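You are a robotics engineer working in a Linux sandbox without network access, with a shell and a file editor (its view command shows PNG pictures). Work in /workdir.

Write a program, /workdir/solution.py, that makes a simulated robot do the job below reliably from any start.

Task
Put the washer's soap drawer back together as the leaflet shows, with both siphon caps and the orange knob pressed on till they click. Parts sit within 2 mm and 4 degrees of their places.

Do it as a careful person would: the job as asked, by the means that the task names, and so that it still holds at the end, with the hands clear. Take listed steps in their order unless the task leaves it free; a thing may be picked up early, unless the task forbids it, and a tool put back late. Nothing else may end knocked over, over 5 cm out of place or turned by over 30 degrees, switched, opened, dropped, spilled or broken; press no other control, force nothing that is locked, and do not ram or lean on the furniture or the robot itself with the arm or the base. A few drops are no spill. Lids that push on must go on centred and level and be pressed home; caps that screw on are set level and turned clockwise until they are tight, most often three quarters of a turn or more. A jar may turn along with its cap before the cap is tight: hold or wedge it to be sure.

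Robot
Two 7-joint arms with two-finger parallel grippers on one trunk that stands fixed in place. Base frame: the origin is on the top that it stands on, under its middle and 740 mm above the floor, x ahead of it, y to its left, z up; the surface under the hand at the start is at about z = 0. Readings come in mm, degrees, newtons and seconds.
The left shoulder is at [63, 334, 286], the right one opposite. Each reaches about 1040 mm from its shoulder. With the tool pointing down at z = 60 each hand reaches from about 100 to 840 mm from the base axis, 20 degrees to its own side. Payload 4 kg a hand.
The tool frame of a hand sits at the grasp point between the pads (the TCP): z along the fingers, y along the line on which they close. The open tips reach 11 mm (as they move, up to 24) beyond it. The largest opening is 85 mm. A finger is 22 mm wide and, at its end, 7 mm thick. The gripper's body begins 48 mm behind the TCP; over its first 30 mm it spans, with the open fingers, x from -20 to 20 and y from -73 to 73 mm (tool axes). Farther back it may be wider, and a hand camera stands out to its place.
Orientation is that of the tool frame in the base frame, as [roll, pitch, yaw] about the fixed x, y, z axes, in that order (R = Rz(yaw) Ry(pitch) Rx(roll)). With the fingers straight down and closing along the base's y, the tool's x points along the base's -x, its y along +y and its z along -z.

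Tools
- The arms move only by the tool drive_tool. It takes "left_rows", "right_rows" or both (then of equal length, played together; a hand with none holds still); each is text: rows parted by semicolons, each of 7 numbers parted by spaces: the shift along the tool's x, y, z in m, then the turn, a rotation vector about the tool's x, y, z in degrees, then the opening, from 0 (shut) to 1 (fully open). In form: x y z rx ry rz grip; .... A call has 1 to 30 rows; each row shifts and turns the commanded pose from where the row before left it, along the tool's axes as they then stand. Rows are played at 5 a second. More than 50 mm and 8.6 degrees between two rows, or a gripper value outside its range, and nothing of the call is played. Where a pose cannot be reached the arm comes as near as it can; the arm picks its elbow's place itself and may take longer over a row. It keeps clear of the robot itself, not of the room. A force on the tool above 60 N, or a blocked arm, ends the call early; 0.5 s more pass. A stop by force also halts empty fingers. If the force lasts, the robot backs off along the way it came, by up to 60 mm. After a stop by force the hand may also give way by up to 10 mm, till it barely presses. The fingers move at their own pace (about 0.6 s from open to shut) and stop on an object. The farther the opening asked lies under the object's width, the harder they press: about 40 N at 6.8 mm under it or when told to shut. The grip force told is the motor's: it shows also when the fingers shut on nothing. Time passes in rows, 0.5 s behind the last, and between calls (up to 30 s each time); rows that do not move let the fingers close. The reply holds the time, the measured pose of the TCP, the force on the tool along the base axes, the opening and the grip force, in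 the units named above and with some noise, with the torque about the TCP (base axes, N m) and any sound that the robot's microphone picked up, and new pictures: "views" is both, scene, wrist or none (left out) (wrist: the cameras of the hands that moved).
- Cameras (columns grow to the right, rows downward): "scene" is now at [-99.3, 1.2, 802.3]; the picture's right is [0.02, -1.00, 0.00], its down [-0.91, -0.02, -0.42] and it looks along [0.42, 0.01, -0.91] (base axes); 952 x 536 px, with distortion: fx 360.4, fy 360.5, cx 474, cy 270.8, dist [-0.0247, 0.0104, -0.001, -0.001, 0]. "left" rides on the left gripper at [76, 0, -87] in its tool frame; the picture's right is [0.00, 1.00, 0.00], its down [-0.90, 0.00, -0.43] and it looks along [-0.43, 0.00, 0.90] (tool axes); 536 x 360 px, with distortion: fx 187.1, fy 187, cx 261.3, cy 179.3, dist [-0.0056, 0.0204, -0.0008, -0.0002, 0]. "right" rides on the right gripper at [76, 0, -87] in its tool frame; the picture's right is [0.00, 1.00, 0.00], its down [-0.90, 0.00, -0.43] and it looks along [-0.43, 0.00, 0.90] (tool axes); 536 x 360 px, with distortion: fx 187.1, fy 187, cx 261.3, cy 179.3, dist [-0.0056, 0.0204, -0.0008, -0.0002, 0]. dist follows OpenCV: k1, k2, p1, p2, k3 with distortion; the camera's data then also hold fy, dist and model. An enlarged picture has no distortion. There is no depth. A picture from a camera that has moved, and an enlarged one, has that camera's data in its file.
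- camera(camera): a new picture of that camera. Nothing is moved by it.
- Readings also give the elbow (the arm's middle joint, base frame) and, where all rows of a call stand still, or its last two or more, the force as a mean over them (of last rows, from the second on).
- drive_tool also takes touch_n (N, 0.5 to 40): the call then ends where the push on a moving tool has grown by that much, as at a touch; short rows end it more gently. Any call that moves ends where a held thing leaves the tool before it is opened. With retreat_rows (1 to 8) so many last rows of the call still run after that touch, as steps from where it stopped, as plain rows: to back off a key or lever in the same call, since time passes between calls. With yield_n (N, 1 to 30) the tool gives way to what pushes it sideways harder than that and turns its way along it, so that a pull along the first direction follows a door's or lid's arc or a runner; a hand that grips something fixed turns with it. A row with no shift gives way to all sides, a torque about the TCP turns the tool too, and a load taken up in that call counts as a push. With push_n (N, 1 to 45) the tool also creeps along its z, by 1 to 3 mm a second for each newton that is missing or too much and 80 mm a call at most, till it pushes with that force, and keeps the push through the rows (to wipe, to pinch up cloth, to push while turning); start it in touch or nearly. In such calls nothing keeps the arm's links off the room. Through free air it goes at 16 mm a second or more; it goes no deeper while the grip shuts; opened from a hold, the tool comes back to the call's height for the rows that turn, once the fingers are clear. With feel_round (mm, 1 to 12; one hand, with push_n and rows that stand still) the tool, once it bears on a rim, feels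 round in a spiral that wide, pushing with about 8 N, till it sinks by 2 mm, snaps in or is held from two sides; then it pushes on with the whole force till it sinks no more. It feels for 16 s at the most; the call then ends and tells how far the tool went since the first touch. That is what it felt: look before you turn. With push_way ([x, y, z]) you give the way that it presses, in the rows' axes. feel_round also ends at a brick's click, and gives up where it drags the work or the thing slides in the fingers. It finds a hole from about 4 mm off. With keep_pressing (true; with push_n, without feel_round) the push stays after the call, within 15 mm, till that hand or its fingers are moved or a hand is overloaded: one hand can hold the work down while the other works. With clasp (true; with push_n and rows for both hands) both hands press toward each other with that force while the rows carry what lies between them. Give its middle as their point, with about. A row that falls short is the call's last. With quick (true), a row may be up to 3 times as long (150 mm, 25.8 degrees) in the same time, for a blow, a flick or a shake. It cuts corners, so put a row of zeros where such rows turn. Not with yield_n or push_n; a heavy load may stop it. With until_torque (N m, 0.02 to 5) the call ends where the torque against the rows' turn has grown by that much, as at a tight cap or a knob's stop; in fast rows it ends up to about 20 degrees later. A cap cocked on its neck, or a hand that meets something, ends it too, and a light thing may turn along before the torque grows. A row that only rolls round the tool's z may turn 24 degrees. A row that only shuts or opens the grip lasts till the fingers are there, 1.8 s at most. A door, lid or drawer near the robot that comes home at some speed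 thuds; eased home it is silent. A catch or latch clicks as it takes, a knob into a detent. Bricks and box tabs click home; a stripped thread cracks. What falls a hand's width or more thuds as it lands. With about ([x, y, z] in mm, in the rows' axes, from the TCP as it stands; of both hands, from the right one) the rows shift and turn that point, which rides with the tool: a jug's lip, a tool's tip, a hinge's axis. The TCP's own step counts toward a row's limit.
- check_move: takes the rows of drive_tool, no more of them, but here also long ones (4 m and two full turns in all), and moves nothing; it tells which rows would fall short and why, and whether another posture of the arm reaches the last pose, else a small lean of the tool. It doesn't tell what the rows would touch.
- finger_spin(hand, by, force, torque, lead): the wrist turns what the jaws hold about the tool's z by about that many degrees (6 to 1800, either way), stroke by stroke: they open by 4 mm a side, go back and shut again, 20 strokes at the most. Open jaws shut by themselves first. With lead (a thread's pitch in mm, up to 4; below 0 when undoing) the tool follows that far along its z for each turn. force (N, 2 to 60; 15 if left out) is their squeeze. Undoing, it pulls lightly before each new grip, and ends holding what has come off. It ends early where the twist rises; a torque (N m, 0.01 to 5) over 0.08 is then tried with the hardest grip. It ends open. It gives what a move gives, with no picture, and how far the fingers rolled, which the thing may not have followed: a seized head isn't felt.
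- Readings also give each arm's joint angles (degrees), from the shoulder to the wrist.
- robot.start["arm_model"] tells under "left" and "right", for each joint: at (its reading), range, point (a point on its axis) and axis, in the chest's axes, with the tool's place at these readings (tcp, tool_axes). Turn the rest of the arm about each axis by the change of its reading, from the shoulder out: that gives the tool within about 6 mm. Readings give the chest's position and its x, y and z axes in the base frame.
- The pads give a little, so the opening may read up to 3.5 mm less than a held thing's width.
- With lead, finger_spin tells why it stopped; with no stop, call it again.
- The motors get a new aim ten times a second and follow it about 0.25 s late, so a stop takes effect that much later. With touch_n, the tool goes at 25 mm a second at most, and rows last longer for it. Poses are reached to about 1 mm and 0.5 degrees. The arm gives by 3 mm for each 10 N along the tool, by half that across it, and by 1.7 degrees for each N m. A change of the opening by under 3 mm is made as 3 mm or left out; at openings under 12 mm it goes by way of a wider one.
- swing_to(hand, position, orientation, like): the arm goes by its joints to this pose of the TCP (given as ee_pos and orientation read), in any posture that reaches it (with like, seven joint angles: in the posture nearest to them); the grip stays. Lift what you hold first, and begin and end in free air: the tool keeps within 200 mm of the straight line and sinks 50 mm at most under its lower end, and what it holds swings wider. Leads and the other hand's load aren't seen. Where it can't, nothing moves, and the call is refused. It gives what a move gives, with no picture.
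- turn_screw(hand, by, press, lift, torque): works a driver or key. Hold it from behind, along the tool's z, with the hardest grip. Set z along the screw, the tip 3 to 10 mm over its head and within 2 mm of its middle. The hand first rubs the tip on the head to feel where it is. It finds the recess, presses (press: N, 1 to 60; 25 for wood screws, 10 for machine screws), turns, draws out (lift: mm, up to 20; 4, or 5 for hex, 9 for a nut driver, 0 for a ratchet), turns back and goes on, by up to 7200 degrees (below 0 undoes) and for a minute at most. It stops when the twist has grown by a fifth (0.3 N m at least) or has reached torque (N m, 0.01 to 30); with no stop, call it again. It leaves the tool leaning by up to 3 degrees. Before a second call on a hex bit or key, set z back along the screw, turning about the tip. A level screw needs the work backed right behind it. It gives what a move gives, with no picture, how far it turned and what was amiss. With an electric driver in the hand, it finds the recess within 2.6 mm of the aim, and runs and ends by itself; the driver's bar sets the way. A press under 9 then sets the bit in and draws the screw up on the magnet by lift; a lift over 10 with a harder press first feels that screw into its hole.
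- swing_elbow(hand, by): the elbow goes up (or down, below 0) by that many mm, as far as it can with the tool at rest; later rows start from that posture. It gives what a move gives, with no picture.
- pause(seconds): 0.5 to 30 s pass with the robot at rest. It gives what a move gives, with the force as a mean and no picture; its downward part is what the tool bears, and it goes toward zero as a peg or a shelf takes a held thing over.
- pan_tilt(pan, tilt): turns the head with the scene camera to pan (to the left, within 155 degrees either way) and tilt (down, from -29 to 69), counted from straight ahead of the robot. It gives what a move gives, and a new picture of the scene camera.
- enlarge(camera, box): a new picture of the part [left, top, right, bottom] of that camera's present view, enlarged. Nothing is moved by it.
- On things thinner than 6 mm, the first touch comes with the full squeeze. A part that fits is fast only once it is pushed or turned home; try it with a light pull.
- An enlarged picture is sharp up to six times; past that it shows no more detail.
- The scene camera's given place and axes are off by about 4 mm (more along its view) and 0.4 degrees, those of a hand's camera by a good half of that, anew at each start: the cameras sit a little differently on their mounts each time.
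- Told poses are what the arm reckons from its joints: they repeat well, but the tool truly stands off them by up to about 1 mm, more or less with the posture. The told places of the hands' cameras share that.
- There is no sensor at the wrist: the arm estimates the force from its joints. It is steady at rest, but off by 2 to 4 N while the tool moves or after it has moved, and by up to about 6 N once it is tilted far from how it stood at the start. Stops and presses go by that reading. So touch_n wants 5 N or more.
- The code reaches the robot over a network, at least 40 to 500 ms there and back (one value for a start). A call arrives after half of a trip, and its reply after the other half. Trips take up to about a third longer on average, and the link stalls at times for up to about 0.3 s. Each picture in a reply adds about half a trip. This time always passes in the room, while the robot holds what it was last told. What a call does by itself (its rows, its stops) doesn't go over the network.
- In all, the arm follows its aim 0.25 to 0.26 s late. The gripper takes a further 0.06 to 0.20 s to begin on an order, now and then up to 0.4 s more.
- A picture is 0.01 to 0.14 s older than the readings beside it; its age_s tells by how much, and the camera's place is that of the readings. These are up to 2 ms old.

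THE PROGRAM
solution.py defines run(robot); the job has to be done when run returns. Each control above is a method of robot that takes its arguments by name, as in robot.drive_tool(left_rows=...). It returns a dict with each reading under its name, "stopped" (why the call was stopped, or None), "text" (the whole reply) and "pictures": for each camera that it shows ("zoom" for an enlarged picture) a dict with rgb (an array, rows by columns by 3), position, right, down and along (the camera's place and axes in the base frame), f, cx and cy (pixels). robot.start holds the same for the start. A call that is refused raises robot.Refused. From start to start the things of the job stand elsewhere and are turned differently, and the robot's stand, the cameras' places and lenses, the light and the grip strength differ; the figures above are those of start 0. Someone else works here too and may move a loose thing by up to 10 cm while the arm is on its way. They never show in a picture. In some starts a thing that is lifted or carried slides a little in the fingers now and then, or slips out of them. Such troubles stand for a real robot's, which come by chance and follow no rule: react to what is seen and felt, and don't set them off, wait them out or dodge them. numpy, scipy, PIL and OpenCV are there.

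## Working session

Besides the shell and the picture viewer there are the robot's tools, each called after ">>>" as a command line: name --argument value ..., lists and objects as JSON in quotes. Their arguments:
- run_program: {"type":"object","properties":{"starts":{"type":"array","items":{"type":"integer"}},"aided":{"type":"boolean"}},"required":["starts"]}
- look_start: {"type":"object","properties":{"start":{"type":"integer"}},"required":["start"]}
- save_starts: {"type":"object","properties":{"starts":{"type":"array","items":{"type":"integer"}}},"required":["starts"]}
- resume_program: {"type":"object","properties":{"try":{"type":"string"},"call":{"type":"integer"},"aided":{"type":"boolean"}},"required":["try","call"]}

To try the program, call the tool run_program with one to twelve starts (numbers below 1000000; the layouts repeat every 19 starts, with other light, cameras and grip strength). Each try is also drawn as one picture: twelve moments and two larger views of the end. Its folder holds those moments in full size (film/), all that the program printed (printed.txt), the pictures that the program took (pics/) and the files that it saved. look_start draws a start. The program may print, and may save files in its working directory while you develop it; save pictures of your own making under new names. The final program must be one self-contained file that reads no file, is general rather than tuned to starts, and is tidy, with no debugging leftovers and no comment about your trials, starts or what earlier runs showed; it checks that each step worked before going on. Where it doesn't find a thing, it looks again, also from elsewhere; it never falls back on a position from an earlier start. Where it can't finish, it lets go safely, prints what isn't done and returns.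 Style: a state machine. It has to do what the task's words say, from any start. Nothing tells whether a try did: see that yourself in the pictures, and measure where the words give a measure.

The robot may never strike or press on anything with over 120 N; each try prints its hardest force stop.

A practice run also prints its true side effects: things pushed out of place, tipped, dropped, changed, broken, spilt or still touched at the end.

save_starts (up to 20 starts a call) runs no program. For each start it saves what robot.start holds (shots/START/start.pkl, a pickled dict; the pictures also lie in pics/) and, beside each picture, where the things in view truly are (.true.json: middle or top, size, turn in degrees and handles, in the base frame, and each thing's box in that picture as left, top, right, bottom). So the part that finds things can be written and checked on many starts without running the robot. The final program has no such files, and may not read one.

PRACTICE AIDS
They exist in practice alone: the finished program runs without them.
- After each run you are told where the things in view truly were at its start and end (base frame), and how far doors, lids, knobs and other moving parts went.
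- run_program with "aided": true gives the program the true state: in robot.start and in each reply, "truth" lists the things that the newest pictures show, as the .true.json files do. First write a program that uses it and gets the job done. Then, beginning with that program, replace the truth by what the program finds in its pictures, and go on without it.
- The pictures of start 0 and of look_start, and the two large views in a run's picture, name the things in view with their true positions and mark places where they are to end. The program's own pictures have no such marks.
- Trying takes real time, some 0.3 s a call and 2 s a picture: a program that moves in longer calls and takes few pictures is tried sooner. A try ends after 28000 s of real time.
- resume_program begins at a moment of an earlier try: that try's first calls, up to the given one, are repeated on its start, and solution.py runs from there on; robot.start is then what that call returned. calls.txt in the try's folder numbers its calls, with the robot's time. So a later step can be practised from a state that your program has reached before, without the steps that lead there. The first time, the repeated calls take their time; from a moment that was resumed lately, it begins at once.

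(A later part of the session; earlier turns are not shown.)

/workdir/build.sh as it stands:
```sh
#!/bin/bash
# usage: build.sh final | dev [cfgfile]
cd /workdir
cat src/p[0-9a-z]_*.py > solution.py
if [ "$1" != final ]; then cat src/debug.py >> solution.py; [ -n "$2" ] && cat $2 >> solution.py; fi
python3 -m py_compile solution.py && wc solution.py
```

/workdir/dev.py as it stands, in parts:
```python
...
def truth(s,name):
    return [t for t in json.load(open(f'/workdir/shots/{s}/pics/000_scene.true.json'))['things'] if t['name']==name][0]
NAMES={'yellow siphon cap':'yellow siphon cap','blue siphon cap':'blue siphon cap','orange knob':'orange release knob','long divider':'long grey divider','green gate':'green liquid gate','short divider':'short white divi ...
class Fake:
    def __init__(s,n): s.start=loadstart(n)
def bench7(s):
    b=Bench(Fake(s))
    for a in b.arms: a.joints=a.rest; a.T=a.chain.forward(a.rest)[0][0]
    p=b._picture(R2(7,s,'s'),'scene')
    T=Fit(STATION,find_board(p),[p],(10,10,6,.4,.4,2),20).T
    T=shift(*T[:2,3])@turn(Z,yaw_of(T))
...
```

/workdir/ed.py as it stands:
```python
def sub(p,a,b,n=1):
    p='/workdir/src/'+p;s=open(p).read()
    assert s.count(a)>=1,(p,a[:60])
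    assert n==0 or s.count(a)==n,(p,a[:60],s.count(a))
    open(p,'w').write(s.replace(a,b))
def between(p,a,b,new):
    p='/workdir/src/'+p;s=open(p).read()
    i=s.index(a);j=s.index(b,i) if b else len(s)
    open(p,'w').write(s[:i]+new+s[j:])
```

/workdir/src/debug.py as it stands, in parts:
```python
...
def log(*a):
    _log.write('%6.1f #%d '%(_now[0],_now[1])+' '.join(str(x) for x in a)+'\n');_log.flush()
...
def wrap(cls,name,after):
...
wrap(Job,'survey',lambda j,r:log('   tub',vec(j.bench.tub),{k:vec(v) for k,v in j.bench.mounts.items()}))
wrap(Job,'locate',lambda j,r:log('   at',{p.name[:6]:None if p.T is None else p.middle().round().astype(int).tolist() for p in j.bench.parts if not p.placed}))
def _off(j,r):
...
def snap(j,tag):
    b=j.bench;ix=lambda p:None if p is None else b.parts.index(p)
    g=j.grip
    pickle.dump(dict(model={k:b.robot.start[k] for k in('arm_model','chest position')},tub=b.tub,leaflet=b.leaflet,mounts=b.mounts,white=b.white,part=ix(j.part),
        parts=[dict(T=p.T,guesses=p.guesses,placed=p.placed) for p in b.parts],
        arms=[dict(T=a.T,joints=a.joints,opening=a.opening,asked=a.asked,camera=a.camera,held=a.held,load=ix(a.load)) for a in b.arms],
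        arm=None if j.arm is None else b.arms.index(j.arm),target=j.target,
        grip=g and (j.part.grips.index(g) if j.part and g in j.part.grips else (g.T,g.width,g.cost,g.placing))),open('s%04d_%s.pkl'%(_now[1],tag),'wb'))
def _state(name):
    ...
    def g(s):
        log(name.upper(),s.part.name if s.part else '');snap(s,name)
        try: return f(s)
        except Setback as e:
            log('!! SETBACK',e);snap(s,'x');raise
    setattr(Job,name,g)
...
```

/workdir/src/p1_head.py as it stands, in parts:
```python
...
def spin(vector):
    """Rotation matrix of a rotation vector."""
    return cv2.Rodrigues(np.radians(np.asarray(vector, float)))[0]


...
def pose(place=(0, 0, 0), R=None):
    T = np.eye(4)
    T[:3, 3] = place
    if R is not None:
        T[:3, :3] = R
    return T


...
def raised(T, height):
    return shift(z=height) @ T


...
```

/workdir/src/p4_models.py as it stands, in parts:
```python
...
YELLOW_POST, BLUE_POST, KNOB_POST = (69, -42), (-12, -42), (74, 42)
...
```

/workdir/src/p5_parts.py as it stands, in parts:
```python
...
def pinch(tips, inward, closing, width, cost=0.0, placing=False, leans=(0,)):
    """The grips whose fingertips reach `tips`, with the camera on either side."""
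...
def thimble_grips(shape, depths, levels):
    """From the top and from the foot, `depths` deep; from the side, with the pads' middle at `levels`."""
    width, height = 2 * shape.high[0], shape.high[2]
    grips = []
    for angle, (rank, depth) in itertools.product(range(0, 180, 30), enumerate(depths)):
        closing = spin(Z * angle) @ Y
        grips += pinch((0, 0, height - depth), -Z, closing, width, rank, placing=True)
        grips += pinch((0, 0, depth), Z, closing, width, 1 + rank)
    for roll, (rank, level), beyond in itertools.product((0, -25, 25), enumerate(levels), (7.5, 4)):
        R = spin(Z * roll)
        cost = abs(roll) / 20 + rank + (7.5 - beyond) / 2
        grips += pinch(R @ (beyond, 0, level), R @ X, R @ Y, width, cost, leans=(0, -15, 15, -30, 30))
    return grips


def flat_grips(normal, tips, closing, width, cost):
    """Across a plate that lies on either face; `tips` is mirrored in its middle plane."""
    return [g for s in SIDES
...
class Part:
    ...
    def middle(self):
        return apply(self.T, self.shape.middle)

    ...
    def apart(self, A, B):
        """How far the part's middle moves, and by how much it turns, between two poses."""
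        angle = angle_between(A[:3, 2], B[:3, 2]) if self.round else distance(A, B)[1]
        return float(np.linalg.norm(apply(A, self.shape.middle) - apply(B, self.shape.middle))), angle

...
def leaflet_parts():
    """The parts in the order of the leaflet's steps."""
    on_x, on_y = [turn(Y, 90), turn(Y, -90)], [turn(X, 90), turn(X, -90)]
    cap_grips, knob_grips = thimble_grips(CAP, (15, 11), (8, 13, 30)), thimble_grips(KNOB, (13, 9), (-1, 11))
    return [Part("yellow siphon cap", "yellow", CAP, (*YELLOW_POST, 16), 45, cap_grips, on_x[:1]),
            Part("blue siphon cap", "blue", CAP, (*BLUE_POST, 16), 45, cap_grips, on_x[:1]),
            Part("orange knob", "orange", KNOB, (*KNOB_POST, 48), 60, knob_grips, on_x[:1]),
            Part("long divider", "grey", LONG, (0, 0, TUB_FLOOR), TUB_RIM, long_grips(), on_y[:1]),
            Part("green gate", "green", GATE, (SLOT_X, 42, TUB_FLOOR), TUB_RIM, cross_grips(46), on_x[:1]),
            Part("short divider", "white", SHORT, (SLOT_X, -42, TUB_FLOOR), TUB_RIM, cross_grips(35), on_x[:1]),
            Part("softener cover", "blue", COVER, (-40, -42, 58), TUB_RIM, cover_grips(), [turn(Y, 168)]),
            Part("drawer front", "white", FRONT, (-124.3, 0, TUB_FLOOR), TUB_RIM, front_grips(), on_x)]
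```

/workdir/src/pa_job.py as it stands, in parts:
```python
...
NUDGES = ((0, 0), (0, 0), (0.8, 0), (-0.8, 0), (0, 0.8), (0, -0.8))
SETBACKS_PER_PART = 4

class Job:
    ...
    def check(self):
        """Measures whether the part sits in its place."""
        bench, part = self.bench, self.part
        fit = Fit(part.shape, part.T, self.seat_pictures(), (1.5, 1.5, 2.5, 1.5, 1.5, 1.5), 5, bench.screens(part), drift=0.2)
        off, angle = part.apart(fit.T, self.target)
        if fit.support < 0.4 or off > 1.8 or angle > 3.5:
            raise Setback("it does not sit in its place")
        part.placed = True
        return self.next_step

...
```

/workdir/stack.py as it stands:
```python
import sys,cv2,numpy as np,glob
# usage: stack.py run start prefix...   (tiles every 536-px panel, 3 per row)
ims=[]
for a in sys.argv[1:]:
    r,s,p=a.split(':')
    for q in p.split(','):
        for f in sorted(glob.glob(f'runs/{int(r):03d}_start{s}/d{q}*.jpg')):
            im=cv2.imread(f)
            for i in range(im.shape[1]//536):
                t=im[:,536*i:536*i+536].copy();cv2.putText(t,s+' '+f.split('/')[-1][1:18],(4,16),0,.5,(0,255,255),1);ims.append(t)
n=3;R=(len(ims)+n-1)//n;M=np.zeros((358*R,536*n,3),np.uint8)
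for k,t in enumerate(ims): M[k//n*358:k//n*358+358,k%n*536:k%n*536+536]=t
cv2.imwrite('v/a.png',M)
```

```bash
cd /workdir && cp solution.py runs/sol_010.py; awk '/LOCATE orange/{f=1} f' runs/010_start1/log.txt | grep -v anchor | cut -c1-230 | head -40; echo; awk '/LOCATE long/{f=1} f' runs/010_start4/log.txt | grep -v -E "anchor|  at " | cut -c1-210
```

```text
 252.3 #147 LOCATE orange knob
 261.6 #151    at {'orange': [377, -237, 20], 'long d': [320, 216, 34], 'green ': [265, 325, 41], 'short ': [365, 326, 34], 'soften': [362, -136, 22], 'drawer': [221, -200, 45]}
 261.6 #151 INSPECT orange knob
 281.3 #159    measure orange knob sup 0.91 [285, 139] mid [ 376.6  -235.86   20.85] rot [-0.04 -0.03  1.03] drift [ 0.4 -0.1 -7.9  0.1 -0.2 -1.1 -0.3 -0.5 -1.7]
 281.3 #159 APPROACH orange knob
 285.6 #162    pre sup 0.97 n 216 chg [ 0.45  0.13 -0.    0.    0.03 -0.  ]
 285.6 #162    pick right cost 4.7 grip [   0.      0.     32.78   90.   -155.88   -0.  ] 38.8
 285.6 #162 TAKE orange knob
 295.4 #167 CARRY orange knob
 297.5 #168    > swing_to right {} stopped (right hand): the held thing left the tool; the commanded pose ['heard: thud'] p [429.4, -60.6, 153.9] F [1.2, 0.3, 1.7] w 0.0
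 297.5 #168 !! SETBACK a swing was stopped: stopped (right hand): the held thing left the tool; the commanded pose is now the measured one
 297.5 #168 RECOVER orange knob
 297.5 #168 LOCATE orange knob
 300.6 #170    at {'orange': [469, -61, 13], 'long d': [320, 216, 34], 'green ': [265, 325, 41], 'short ': [365, 326, 34], 'soften': [362, -136, 22], 'drawer': [221, -200, 45]}
 300.6 #170 INSPECT orange knob
 323.1 #180    measure orange knob sup 0.37 [-16, -18] mid [469.17 -61.54  17.58] rot [-66.17  60.72  67.02] drift [-0.3 -0.  -1.7  0.3  0.  -1.   0.3  0.3  0.8]
 323.1 #180 !! SETBACK it is not where it showed before
 323.1 #180 RECOVER orange knob
 327.4 #181 LOCATE orange knob
 334.3 #184    at {'orange': [469, -61, 12], 'long d': [320, 216, 34], 'green ': [265, 325, 41], 'short ': [365, 326, 34], 'soften': [362, -136, 22], 'drawer': [221, -200, 45]}
 334.3 #184 INSPECT orange knob
 350.0 #192    measure orange knob sup 0.48 [23, 61] mid [472.61 -60.88  16.73] rot [164.74  16.48 -13.63] drift [ 0.1 -0.5 -0.3  0.4 -0.7 -1.8 -0.6 -0.6 -0.5]
 350.0 #192 !! SETBACK it is not where it showed before
 350.0 #192 RECOVER orange knob
 354.4 #193 LOCATE orange knob
 358.3 #195    at {'orange': [469, -61, 12], 'long d': [320, 216, 34], 'green ': [265, 325, 41], 'short ': [365, 326, 34], 'soften': [362, -136, 22], 'drawer': [221, -200, 45]}
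 358.3 #195 INSPECT orange knob
 373.6 #203    measure orange knob sup 0.41 [1, -24] mid [469.37 -63.69   5.49] rot [-13.94  -7.74  12.95] drift [ 0.4 -0.   0.8 -0.  -0.  -1.  -0.2 -0.5 -1.2]
 373.6 #203 !! SETBACK it is not where it showed before
 373.6 #203 GIVE_UP orange knob
 381.8 #205 END real 473 cpu 46

 321.0 #205 LOCATE long divider
 328.1 #208 INSPECT long divider
 338.9 #215    measure long divider sup 0.84 [1374, 689] mid [319.6  265.23  35.54] rot [ 0.16 -0.06 -0.07] drift [-0.5 -0.1 -1.1 -0.7 -0.3 -0.3 -0.6 -0.3 -1.2 -0.5  0.3  1.1 -0.6  0.2  0.6]
 338.9 #215 APPROACH long divider
 349.8 #220    pre sup 0.95 n 219 chg [ 0.55  0.79  0.   -0.    0.    0.06]
 349.8 #220    pick right cost 4.9 grip [  0.   0.  58. 180.  -0.   0.] 18.0
 349.8 #220 TAKE long divider
 359.9 #226 CARRY long divider
 367.6 #229 ALIGN long divider
 367.6 #232    load sup 0.87 n 558 chg [-0.56 -0.29  0.38  0.21  0.02  0.13] drift [ 0.  -0.  -0.3  0.2  0.   0.5 -0.2 -0.   0. ] vs grip [-1.15 -0.24 -0.45 -0.04  0.38  0.25] w 4.0 
 373.4 #241    load sup 0.84 n 568 chg [ 0.2   0.01  0.81 -0.09 -0.07 -0.05] drift [ 0.  -0.  -0.1 -0.   0.1  0.5  0.  -0.1  0.1] vs grip [-0.93 -0.25  0.35 -0.14  0.32  0.2 ] w 4.0 
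 375.4 #243    off [-0.13  0.26 59.78 -0.26 -0.01 -0.05] yaw -0
 375.4 #243 INSERT long divider
 385.2 #245    > drive_tool right {'touch_n': 8.0} stopped in row 12 (right hand): the force on the tool changed by as mu [] p [330.6, 90.7, 71.1] F [0.2, -0.2, 1.6] w 4.0
 385.2 #245    off [-0.23  0.13  0.58 -0.26 -0.01 -0.05] yaw -0
 385.2 #245 RELEASE long divider
 389.9 #248 CHECK long divider
 389.9 #251    check sup 0.91 n 708 chg [-0.32  0.33  0.35 -0.09 -0.05  0.06]
 389.9 #251 LOCATE green gate
 397.3 #254 INSPECT green gate
 411.3 #261    measure green gate sup 0.90 [323] mid [264.54 375.34  43.02] rot [ 0.22 -0.15  0.03] drift [-0.1  0.1 -2.2  0.2 -0.5 -0.1 -0.2 -0.1 -0.3]
 411.3 #261 APPROACH green gate
 416.1 #264    pre sup 0.84 n 118 chg [ 0.41  0.69  0.   -0.    0.01 -0.08]
 416.1 #264    pick right cost 6.4 grip [   0.     -6.21   72.03 -119.27 -119.27  -15.7 ] 18.0
 416.1 #264 TAKE green gate
 425.7 #269 CARRY green gate
 433.3 #272 ALIGN green gate
 433.3 #278    load sup 0.83 n 381 chg [-1.19 -0.31  0.58  0.38 -0.25  0.2 ] drift [-0.  -0.1 -1.  -0.2 -0.   0.3  0.1 -0.1 -2. ] vs grip [-0.74 -0.22  0.97  0.39 -0.24  0.01] w 4.0 
 435.5 #285    load sup 0.83 n 379 chg [-0.21  0.13  0.21 -0.1   0.08  0.08] drift [-0.1 -0.1 -1.  -0.1 -0.  -0.3  0.1 -0.1 -2.5] vs grip [-0.97 -0.11  1.18  0.28 -0.16  0.09] w 4.0 
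 435.5 #285    off [ 0.03  0.26 60.07 -0.18  0.11 -0.11] yaw -0
 435.5 #285 INSERT green gate
 445.9 #287    off [ 0.43 -0.64  1.48 -0.08  0.11 -0.11] yaw -0
 445.9 #287 RELEASE green gate
 451.0 #290 CHECK green gate
 451.0 #296    check sup 0.85 n 348 chg [ 0.35 -0.42 -0.58  0.1  -0.43 -0.24]
 451.0 #296 LOCATE short divider
 458.2 #299 INSPECT short divider
 474.4 #307    measure short divider sup 0.96 [475] mid [364.54 375.21  36.44] rot [ 0.15 -0.09 -0.02] drift [-0.1  0.2 -4.3 -0.2 -0.2 -0.6  0.4 -0.8 -0.5]
 474.4 #307 APPROACH short divider
 482.4 #310    pre sup 0.88 n 132 chg [ 0.83 -1.43  0.    0.    0.05  0.05]
 482.4 #310    pick left cost 5.6 grip [   0.      0.     59.    127.28 -127.28    0.  ] 18.0
 482.4 #310 TAKE short divider
 495.0 #319 CARRY short divider
 503.2 #322 ALIGN short divider
 503.2 #328    load sup 0.88 n 376 chg [-0.72  0.02  1.53 -0.13  0.14  0.19] drift [ 0.1 -0.  -0.7 -0.2 -0.1 -1.7  0.1  0.  -4.9] vs grip [-0.54 -0.01  1.09 -0.09 -0.02  0.26] w 4.0 
 507.0 #337    load sup 0.86 n 357 chg [ 0.09  0.1  -0.17 -0.04 -0.09 -0.06] drift [ 0.1 -0.  -1.  -0.1 -0.1 -1.7  0.1  0.  -2.9] vs grip [-0.44  0.08  0.92 -0.13 -0.1   0.19] w 4.0 
 507.0 #337    off [ 0.21  0.12 60.12  0.18  0.24 -0.04] yaw -0
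 507.0 #337 INSERT short divider
 517.5 #339    > drive_tool left {'touch_n': 8.0} stopped in row 12 (left hand): the force on the tool changed by as muc [] p [360.6, 47.8, 73.4] F [-0.3, 1.2, 1.7] w 4.0
 517.5 #339    off [ 0.41 -0.1   1.32  0.18  0.24 -0.04] yaw -0
 517.5 #339 RELEASE short divider
 522.7 #342 CHECK short divider
 522.7 #348    check sup 0.92 n 304 chg [ 0.39  0.05 -0.42  0.01  0.14 -0.03]
 522.7 #348 LOCATE softener cover
 530.5 #351 INSPECT softener cover
 541.0 #356    measure softener cover sup 0.85 [1336, 551] mid [361.97 -84.65  22.23] rot [ 0.   -0.18 -0.04] drift [ 0.4  0.1  2.5 -0.   0.8 -0.2 -0.1  0.2  0.3]
 541.0 #356 APPROACH softener cover
 544.8 #359    pre sup 0.89 n 270 chg [-0.6   0.45  0.   -0.03  0.04  0.02]
 544.8 #359    pick right cost 4.8 grip [ 20.   0.  35. 180.  -0.   0.] 28.0
 544.8 #359 TAKE softener cover
 554.4 #364 !! SETBACK the fingers missed it
 554.4 #364 RECOVER softener cover
 556.4 #365 LOCATE softener cover
 559.8 #367 INSPECT softener cover
 571.1 #372    measure softener cover sup 0.84 [1271, 550] mid [ 345.69 -152.49   22.42] rot [ -0.04  -0.14 -16.26] drift [ 0.6  0.3  2.2  0.1  0.9 -0.3 -0.1  0.1  0.3]
 571.1 #372 APPROACH softener cover
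 574.9 #375    pre sup 0.88 n 271 chg [-0.35  0.39 -0.   -0.02  0.04  0.06]
 574.9 #375    pick right cost 4.9 grip [ 20.   0.  35. 180.  -0.   0.] 28.0
 574.9 #375 TAKE softener cover
 584.5 #380 CARRY softener cover
 588.4 #382    REFUSED swing_to it found no way there; nothing moved {'hand': 'left', 'position': [310.533245217514, 189.622985724106, 170.64924927993843], 'orientation': [-135.72311335970574, 38.99873534479131
 593.7 #384 ALIGN softener cover
 593.7 #390    load sup 0.86 n 990 chg [-0.21 -0.24 -0.74  0.22  0.14  0.17] drift [-0.3 -0.   0.9  0.2 -0.2  0.2 -0.3 -0.1  2.4] vs grip [ 0.53 -0.19 -0.71  0.16  0.46  0.07] w 13.9 
 600.0 #402    load sup 0.88 n 992 chg [-0.12  0.05  1.15  0.21 -0.07  0.  ] drift [-0.2 -0.4  1.6  0.3  0.1 -0.1 -0.3 -0.5  2.4] vs grip [ 0.43 -0.09  0.44  0.37  0.38  0.08] w 13.9 
 605.4 #408    off [ 0.3   0.25 13.57 -0.25 -0.07 -0.23] yaw -0
 605.4 #408 INSERT softener cover
 608.2 #409    off [ 0.6   0.07 -0.63 -0.05 -0.07 -0.23] yaw -0
 608.2 #409 RELEASE softener cover
 614.1 #412 CHECK softener cover
 614.1 #418    check sup 0.78 n 1032 chg [ 0.85  0.36 -0.78  0.48 -0.02 -0.31]
 614.1 #418 LOCATE drawer front
 622.3 #421 INSPECT drawer front
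 636.4 #428    measure drawer front sup 0.84 [861, -346] mid [ 117.2  -148.62   35.65] rot [-0.02 -0.62 -1.13] drift [-0.2  0.7  0.8 -0.5  0.2 -0.  -0.8  0.7 -0.2]
 636.4 #428 APPROACH drawer front
 641.6 #431    pre sup 0.87 n 265 chg [0.66 0.21 0.   0.01 0.05 0.06]
 641.6 #431    pick left cost 7.0 grip [   0.      0.     82.    127.28 -127.28    0.  ] 28.0
 641.6 #431 TAKE drawer front
 650.9 #436 CARRY drawer front
 658.6 #439 ALIGN drawer front
 658.6 #442    load sup 0.90 n 714 chg [-0.33  0.95 -1.73 -0.04  0.2   0.28] drift [-0.1  0.   0.7 -0.1  0.1  0.2  0.   0.1  0.3] vs grip [-0.1   0.94 -1.52  0.13  0.3   0.35] w 13.5 
 662.3 #448    load sup 0.93 n 716 chg [ 0.26  0.17  0.95  0.16 -0.03 -0.21] drift [-0.2  0.   0.9 -0.1  0.1  0.3  0.   0.1  0.3] vs grip [ 0.17  1.16 -0.57  0.29  0.26  0.14] w 13.5 
 664.4 #450    off [-0.08 -0.03 59.91 -0.09  0.02  0.11] yaw -0
 664.4 #450 INSERT drawer front
 674.1 #452    > drive_tool left {'touch_n': 8.0} stopped in row 12 (left hand): the force on the tool changed by as muc [] p [206.6, 90.6, 93.8] F [0.8, -0.4, 4.9] w 13.5
 674.1 #452    off [-0.19 -0.5   0.21 -0.19  0.02  0.11] yaw -0
 674.1 #452 RELEASE drawer front
 679.0 #455 CHECK drawer front
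 679.0 #458    check sup 0.93 n 684 chg [-0.96 -0.04 -1.97 -0.18 -0.92 -0.06]
 679.0 #458 !! SETBACK it does not sit in its place
 679.0 #458 RECOVER drawer front
 679.0 #458 LOCATE drawer front
 689.7 #463 !! SETBACK it does not show
 689.7 #463 RECOVER drawer front
 689.7 #463 LOCATE drawer front
 689.7 #464 !! SETBACK it does not show
 689.7 #464 RECOVER drawer front
 689.7 #464 LOCATE drawer front
 689.7 #465 !! SETBACK it does not show
 689.7 #465 GIVE_UP drawer front
 689.7 #465 END real 842 cpu 55
```

View /workdir/runs/010_start3/film.png

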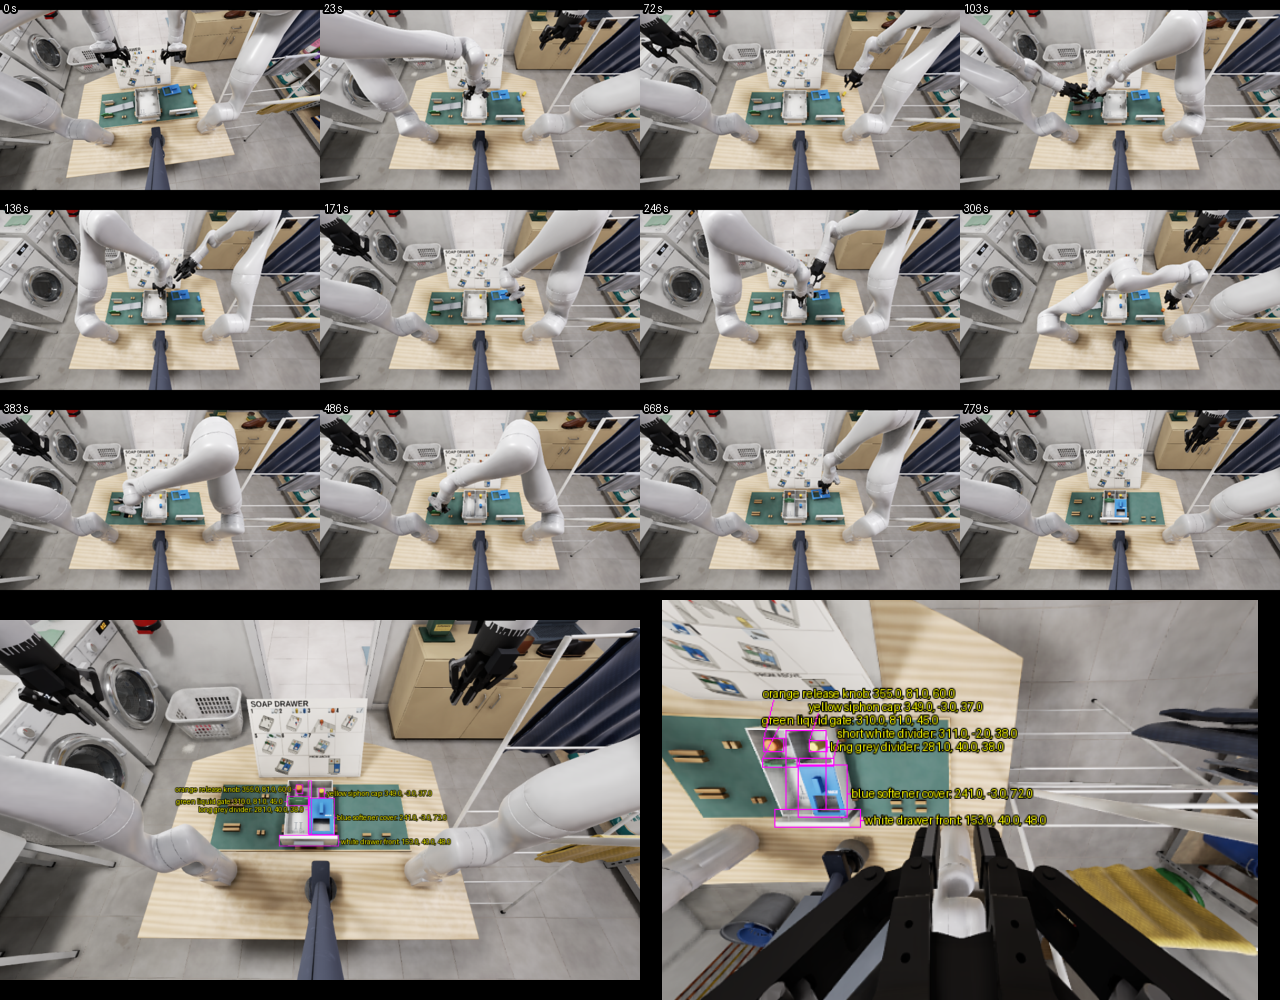

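```bash
cd /workdir
grep -h -E "push_n|PRESS|check sup" runs/010_start{3,6}/log.txt | cut -c1-150 | head -40; python3 stack.py 10:1:0180,0192
```

```text
 141.0 #71 PRESS yellow siphon cap
 148.6 #75    > drive_tool left {'push_n': 25.0} None ['heard: snap'] p [349.9, -2.8, 79.4] F [-4.2, 5.1, 24.3] w 0.0
 151.2 #82    check sup 0.77 n 494 chg [-0.08  0.05  1.52 -0.41 -0.17  0.17]
 247.5 #136 PRESS blue siphon cap
 255.6 #141    > drive_tool left {'push_n': 25.0} None ['heard: snap'] p [268.8, -1.8, 79.6] F [-3.8, 3.6, 24.6] w 0.0
 258.3 #148    check sup 0.78 n 465 chg [-0.15  0.13  1.46 -0.09  0.11  0.01]
 344.6 #196 PRESS orange knob
 352.2 #200    > drive_tool left {'push_n': 25.0} None [] p [354.4, 81.1, 95.4] F [-3.8, 4.7, 25.1] w 0.0
 354.0 #201    > drive_tool left {'push_n': 35.0} None ['heard: snap'] p [354.0, 81.4, 94.5] F [-5.7, 6.2, 34.5] w 0.0
 356.6 #208    check sup 0.91 n 656 chg [-0.    0.14  1.35  0.44  0.31 -0.02]
 467.7 #274    check sup 0.88 n 675 chg [-0.54 -0.19 -0.19  0.01  0.04  0.02]
 548.8 #328    check sup 0.85 n 342 chg [-0.05 -0.25  0.11  0.07 -0.54 -0.18]
 623.0 #378    check sup 0.89 n 281 chg [ 0.62 -0.13  0.31 -0.01  0.21 -0.09]
 697.2 #428    check sup 0.90 n 1002 chg [ 0.68 -0.28 -1.2  -0.19  0.12  0.03]
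 768.2 #467    check sup 0.93 n 653 chg [ 0.25 -0.05 -0.96  0.04 -0.38 -0.15]
 157.8 #74 PRESS yellow siphon cap
 166.4 #78    > drive_tool left {'push_n': 25.0} None ['heard: snap'] p [399.2, 47.0, 80.0] F [-4.7, 4.6, 25.0] w 0.0
 169.3 #85    check sup 0.76 n 612 chg [ 0.09 -0.09  1.56 -0.05 -0.03 -0.08]
 281.7 #138 PRESS blue siphon cap
 290.3 #142    > drive_tool left {'push_n': 25.0} None ['heard: snap'] p [318.9, 47.3, 79.9] F [-0.3, 5.5, 21.1] w 0.0
 293.1 #149    check sup 0.82 n 563 chg [ 0.09 -0.02  1.23 -0.16  0.27  0.17]
 382.2 #194 PRESS orange knob
 392.2 #199    > drive_tool left {'push_n': 25.0} None ['heard: snap'] p [404.4, 131.8, 94.8] F [-4.4, 4.3, 24.3] w 0.0
 395.0 #206    check sup 0.94 n 654 chg [ 0.25  0.12  1.49  0.45 -0.18  0.06]
 487.4 #259    check sup 0.94 n 710 chg [ 0.46  0.34  0.01  0.1  -0.05 -0.02]
 582.0 #320    check sup 0.85 n 325 chg [ 0.63 -0.65  0.16  0.14 -0.31  0.15]
 693.8 #388    check sup 0.97 n 289 chg [ 0.48 -0.29  0.15  0.07  0.05 -0.1 ]
 788.1 #448    check sup 0.89 n 1073 chg [ 0.49  0.66 -0.04  0.02  0.03  0.09]
 871.7 #491    check sup 0.91 n 682 chg [-0.55  0.06 -1.21  0.01 -0.75 -0.1 ]
```

View /workdir/v/a.png

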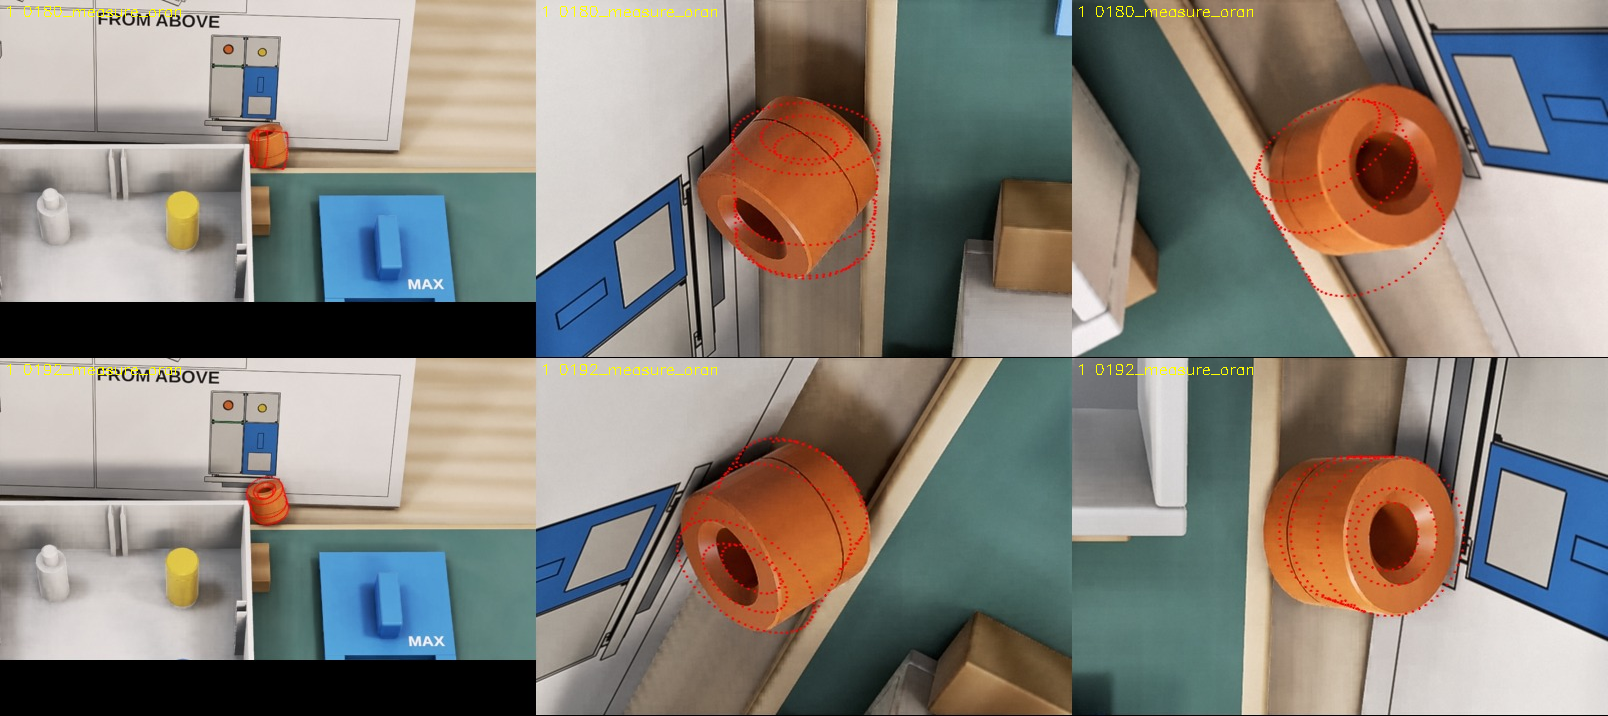

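```bash
cd /workdir && python3 - <<'EOF'
from ed import *
sub('p5_parts.py',"(*YELLOW_POST, 16)","(*YELLOW_POST, 17)")
sub('p5_parts.py',"(*BLUE_POST, 16)","(*BLUE_POST, 17)")
sub('p5_parts.py',"(*KNOB_POST, 48)","(*KNOB_POST, 49)")
sub('pa_job.py',"""        off, angle = part.apart(fit.T, self.target)
""","""        sunk = max(self.target[2, 3] - fit.T[2, 3], 0)
        off, angle = part.apart(raised(fit.T, min(sunk, 2)), self.target)
""")
sub('pa_job.py',"off > 1.8 or angle > 3.5","off > 2 or angle > 3.5")
# thimble end grips
sub('p5_parts.py',"""        grips += pinch(R @ (beyond, 0, level), R @ X, R @ Y, width, cost, leans=(0, -15, 15, -30, 30))
    return grips
""","""        grips += pinch(R @ (beyond, 0, level), R @ X, R @ Y, width, cost, leans=(0, -15, 15, -30, 30))
    for roll, aside in itertools.product((0, -15, 15, -30, 30), (0, -4, 4)):
        R = spin(Z * roll)
        grips += pinch(R @ (5, aside, height / 2), R @ X, Z, height, 4 + abs(roll) / 20 + abs(aside) / 4)
    return grips
""")
sub('pa_job.py',"SETBACKS_PER_PART = 4","SETBACKS_PER_PART = 5")
sub('debug.py',"""            log('!! SETBACK',e);snap(s,'x');raise""","""            log('!! SETBACK',e);snap(s,'x');raise""")
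sub('debug.py',"""wrap(Job,'locate',lambda j,r:log('   at',{p.name[:6]:None if p.T is None else p.middle().round().astype(int).tolist() for p in j.bench.parts if not p.placed}))""",
"""NAMES={'yellow siphon cap':'yellow siphon cap','blue siphon cap':'blue siphon cap','orange knob':'orange release knob','long divider':'long grey divider','green gate':'green liquid gate','short divider':'short white divider','softener cover':'blue softener cover','drawer front':'white drawer front'}
def _at(j,r):
    out={}
    for p in j.bench.parts:
        t=j.bench.robot.truth.get(NAMES[p.name],{}).get('middle')
        if not p.placed and (p is j.part or p.T is None or t and np.linalg.norm(p.middle()-t)>9): out[p.name[:6]]=(None if p.T is None else p.middle().round().astype(int).tolist(),t)
    log('   at',out)
wrap(Job,'locate',_at)""")
EOF
cat > lg.sh <<'EOF'
#!/bin/bash
# lg.sh run : setbacks with context
for d in $(ls -d runs/$(printf %03d $1)_start* | sort -V); do echo "== $d $(tail -1 $d/log.txt)"; awk '/^ *[0-9.]+ #[0-9]+ [A-Z_]+ /{st=$3" "$4} /SETBACK|SLID|thud|BACK_OUT|Traceback|Error|pop|limit/{s=$0; sub(/^ +/,"",s); gsub(/ +/," ",s); if (s~/SLID/) {sub(/chg.*vs grip/,"",s)}; sub(/stopped \((left|right) hand\): /,"",s); sub(/; the commanded pose.* one/,"",s); print "  ["st"] " substr(s,1,'${2:-150}')}' $d/log.txt; done
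EOF
chmod +x lg.sh; ./lg.sh 10; python3 -c "
import json;print(json.load(open('/workdir/shots/0/pics/000_scene.true.json'))['things'][0])"; ./build.sh dev
```

```text
== runs/010_start1  381.8 #205 END real 473 cpu 46
  [CARRY orange] 297.5 #168 > swing_to right {} the held thing left the tool; the commanded pose ['heard: thud'] p [429.4, -60.6, 153.9] F [1.2, 0.3, 1.7] w 0.0
  [CARRY orange] 297.5 #168 !! SETBACK a swing was stopped: the held thing left the tool
  [INSPECT orange] 323.1 #180 !! SETBACK it is not where it showed before
  [INSPECT orange] 350.0 #192 !! SETBACK it is not where it showed before
  [INSPECT orange] 373.6 #203 !! SETBACK it is not where it showed before
== runs/010_start3  779.4 #471 END real 923 cpu 55
== runs/010_start4  689.7 #465 END real 842 cpu 55
  [TAKE softener] 554.4 #364 !! SETBACK the fingers missed it
  [CHECK drawer] 679.0 #458 !! SETBACK it does not sit in its place
  [LOCATE drawer] 689.7 #463 !! SETBACK it does not show
  [LOCATE drawer] 689.7 #464 !! SETBACK it does not show
  [LOCATE drawer] 689.7 #465 !! SETBACK it does not show
== runs/010_start6  881.0 #493 END real 1073 cpu 55
  [BACK_OUT short] 666.2 #366 BACK_OUT short divider
  [APPROACH softener] 722.2 #399 !! SETBACK it has been moved
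{'name': 'long grey divider', 'centre': [320.0, 265.0, 34.0], 'size': [14.0, 212.0, 51.0], 'yaw': -90.0, 'tilt': 0, 'foot_top_z': [9.0, 60.0], 'box': [357, 204, 376, 290]}
 2004 11556 97945 solution.py
```

```bash
cd /workdir && sed -i "s/.get('middle')/.get('centre')/" src/debug.py && ./build.sh dev
```

```text
 2004 11556 97945 solution.py
```

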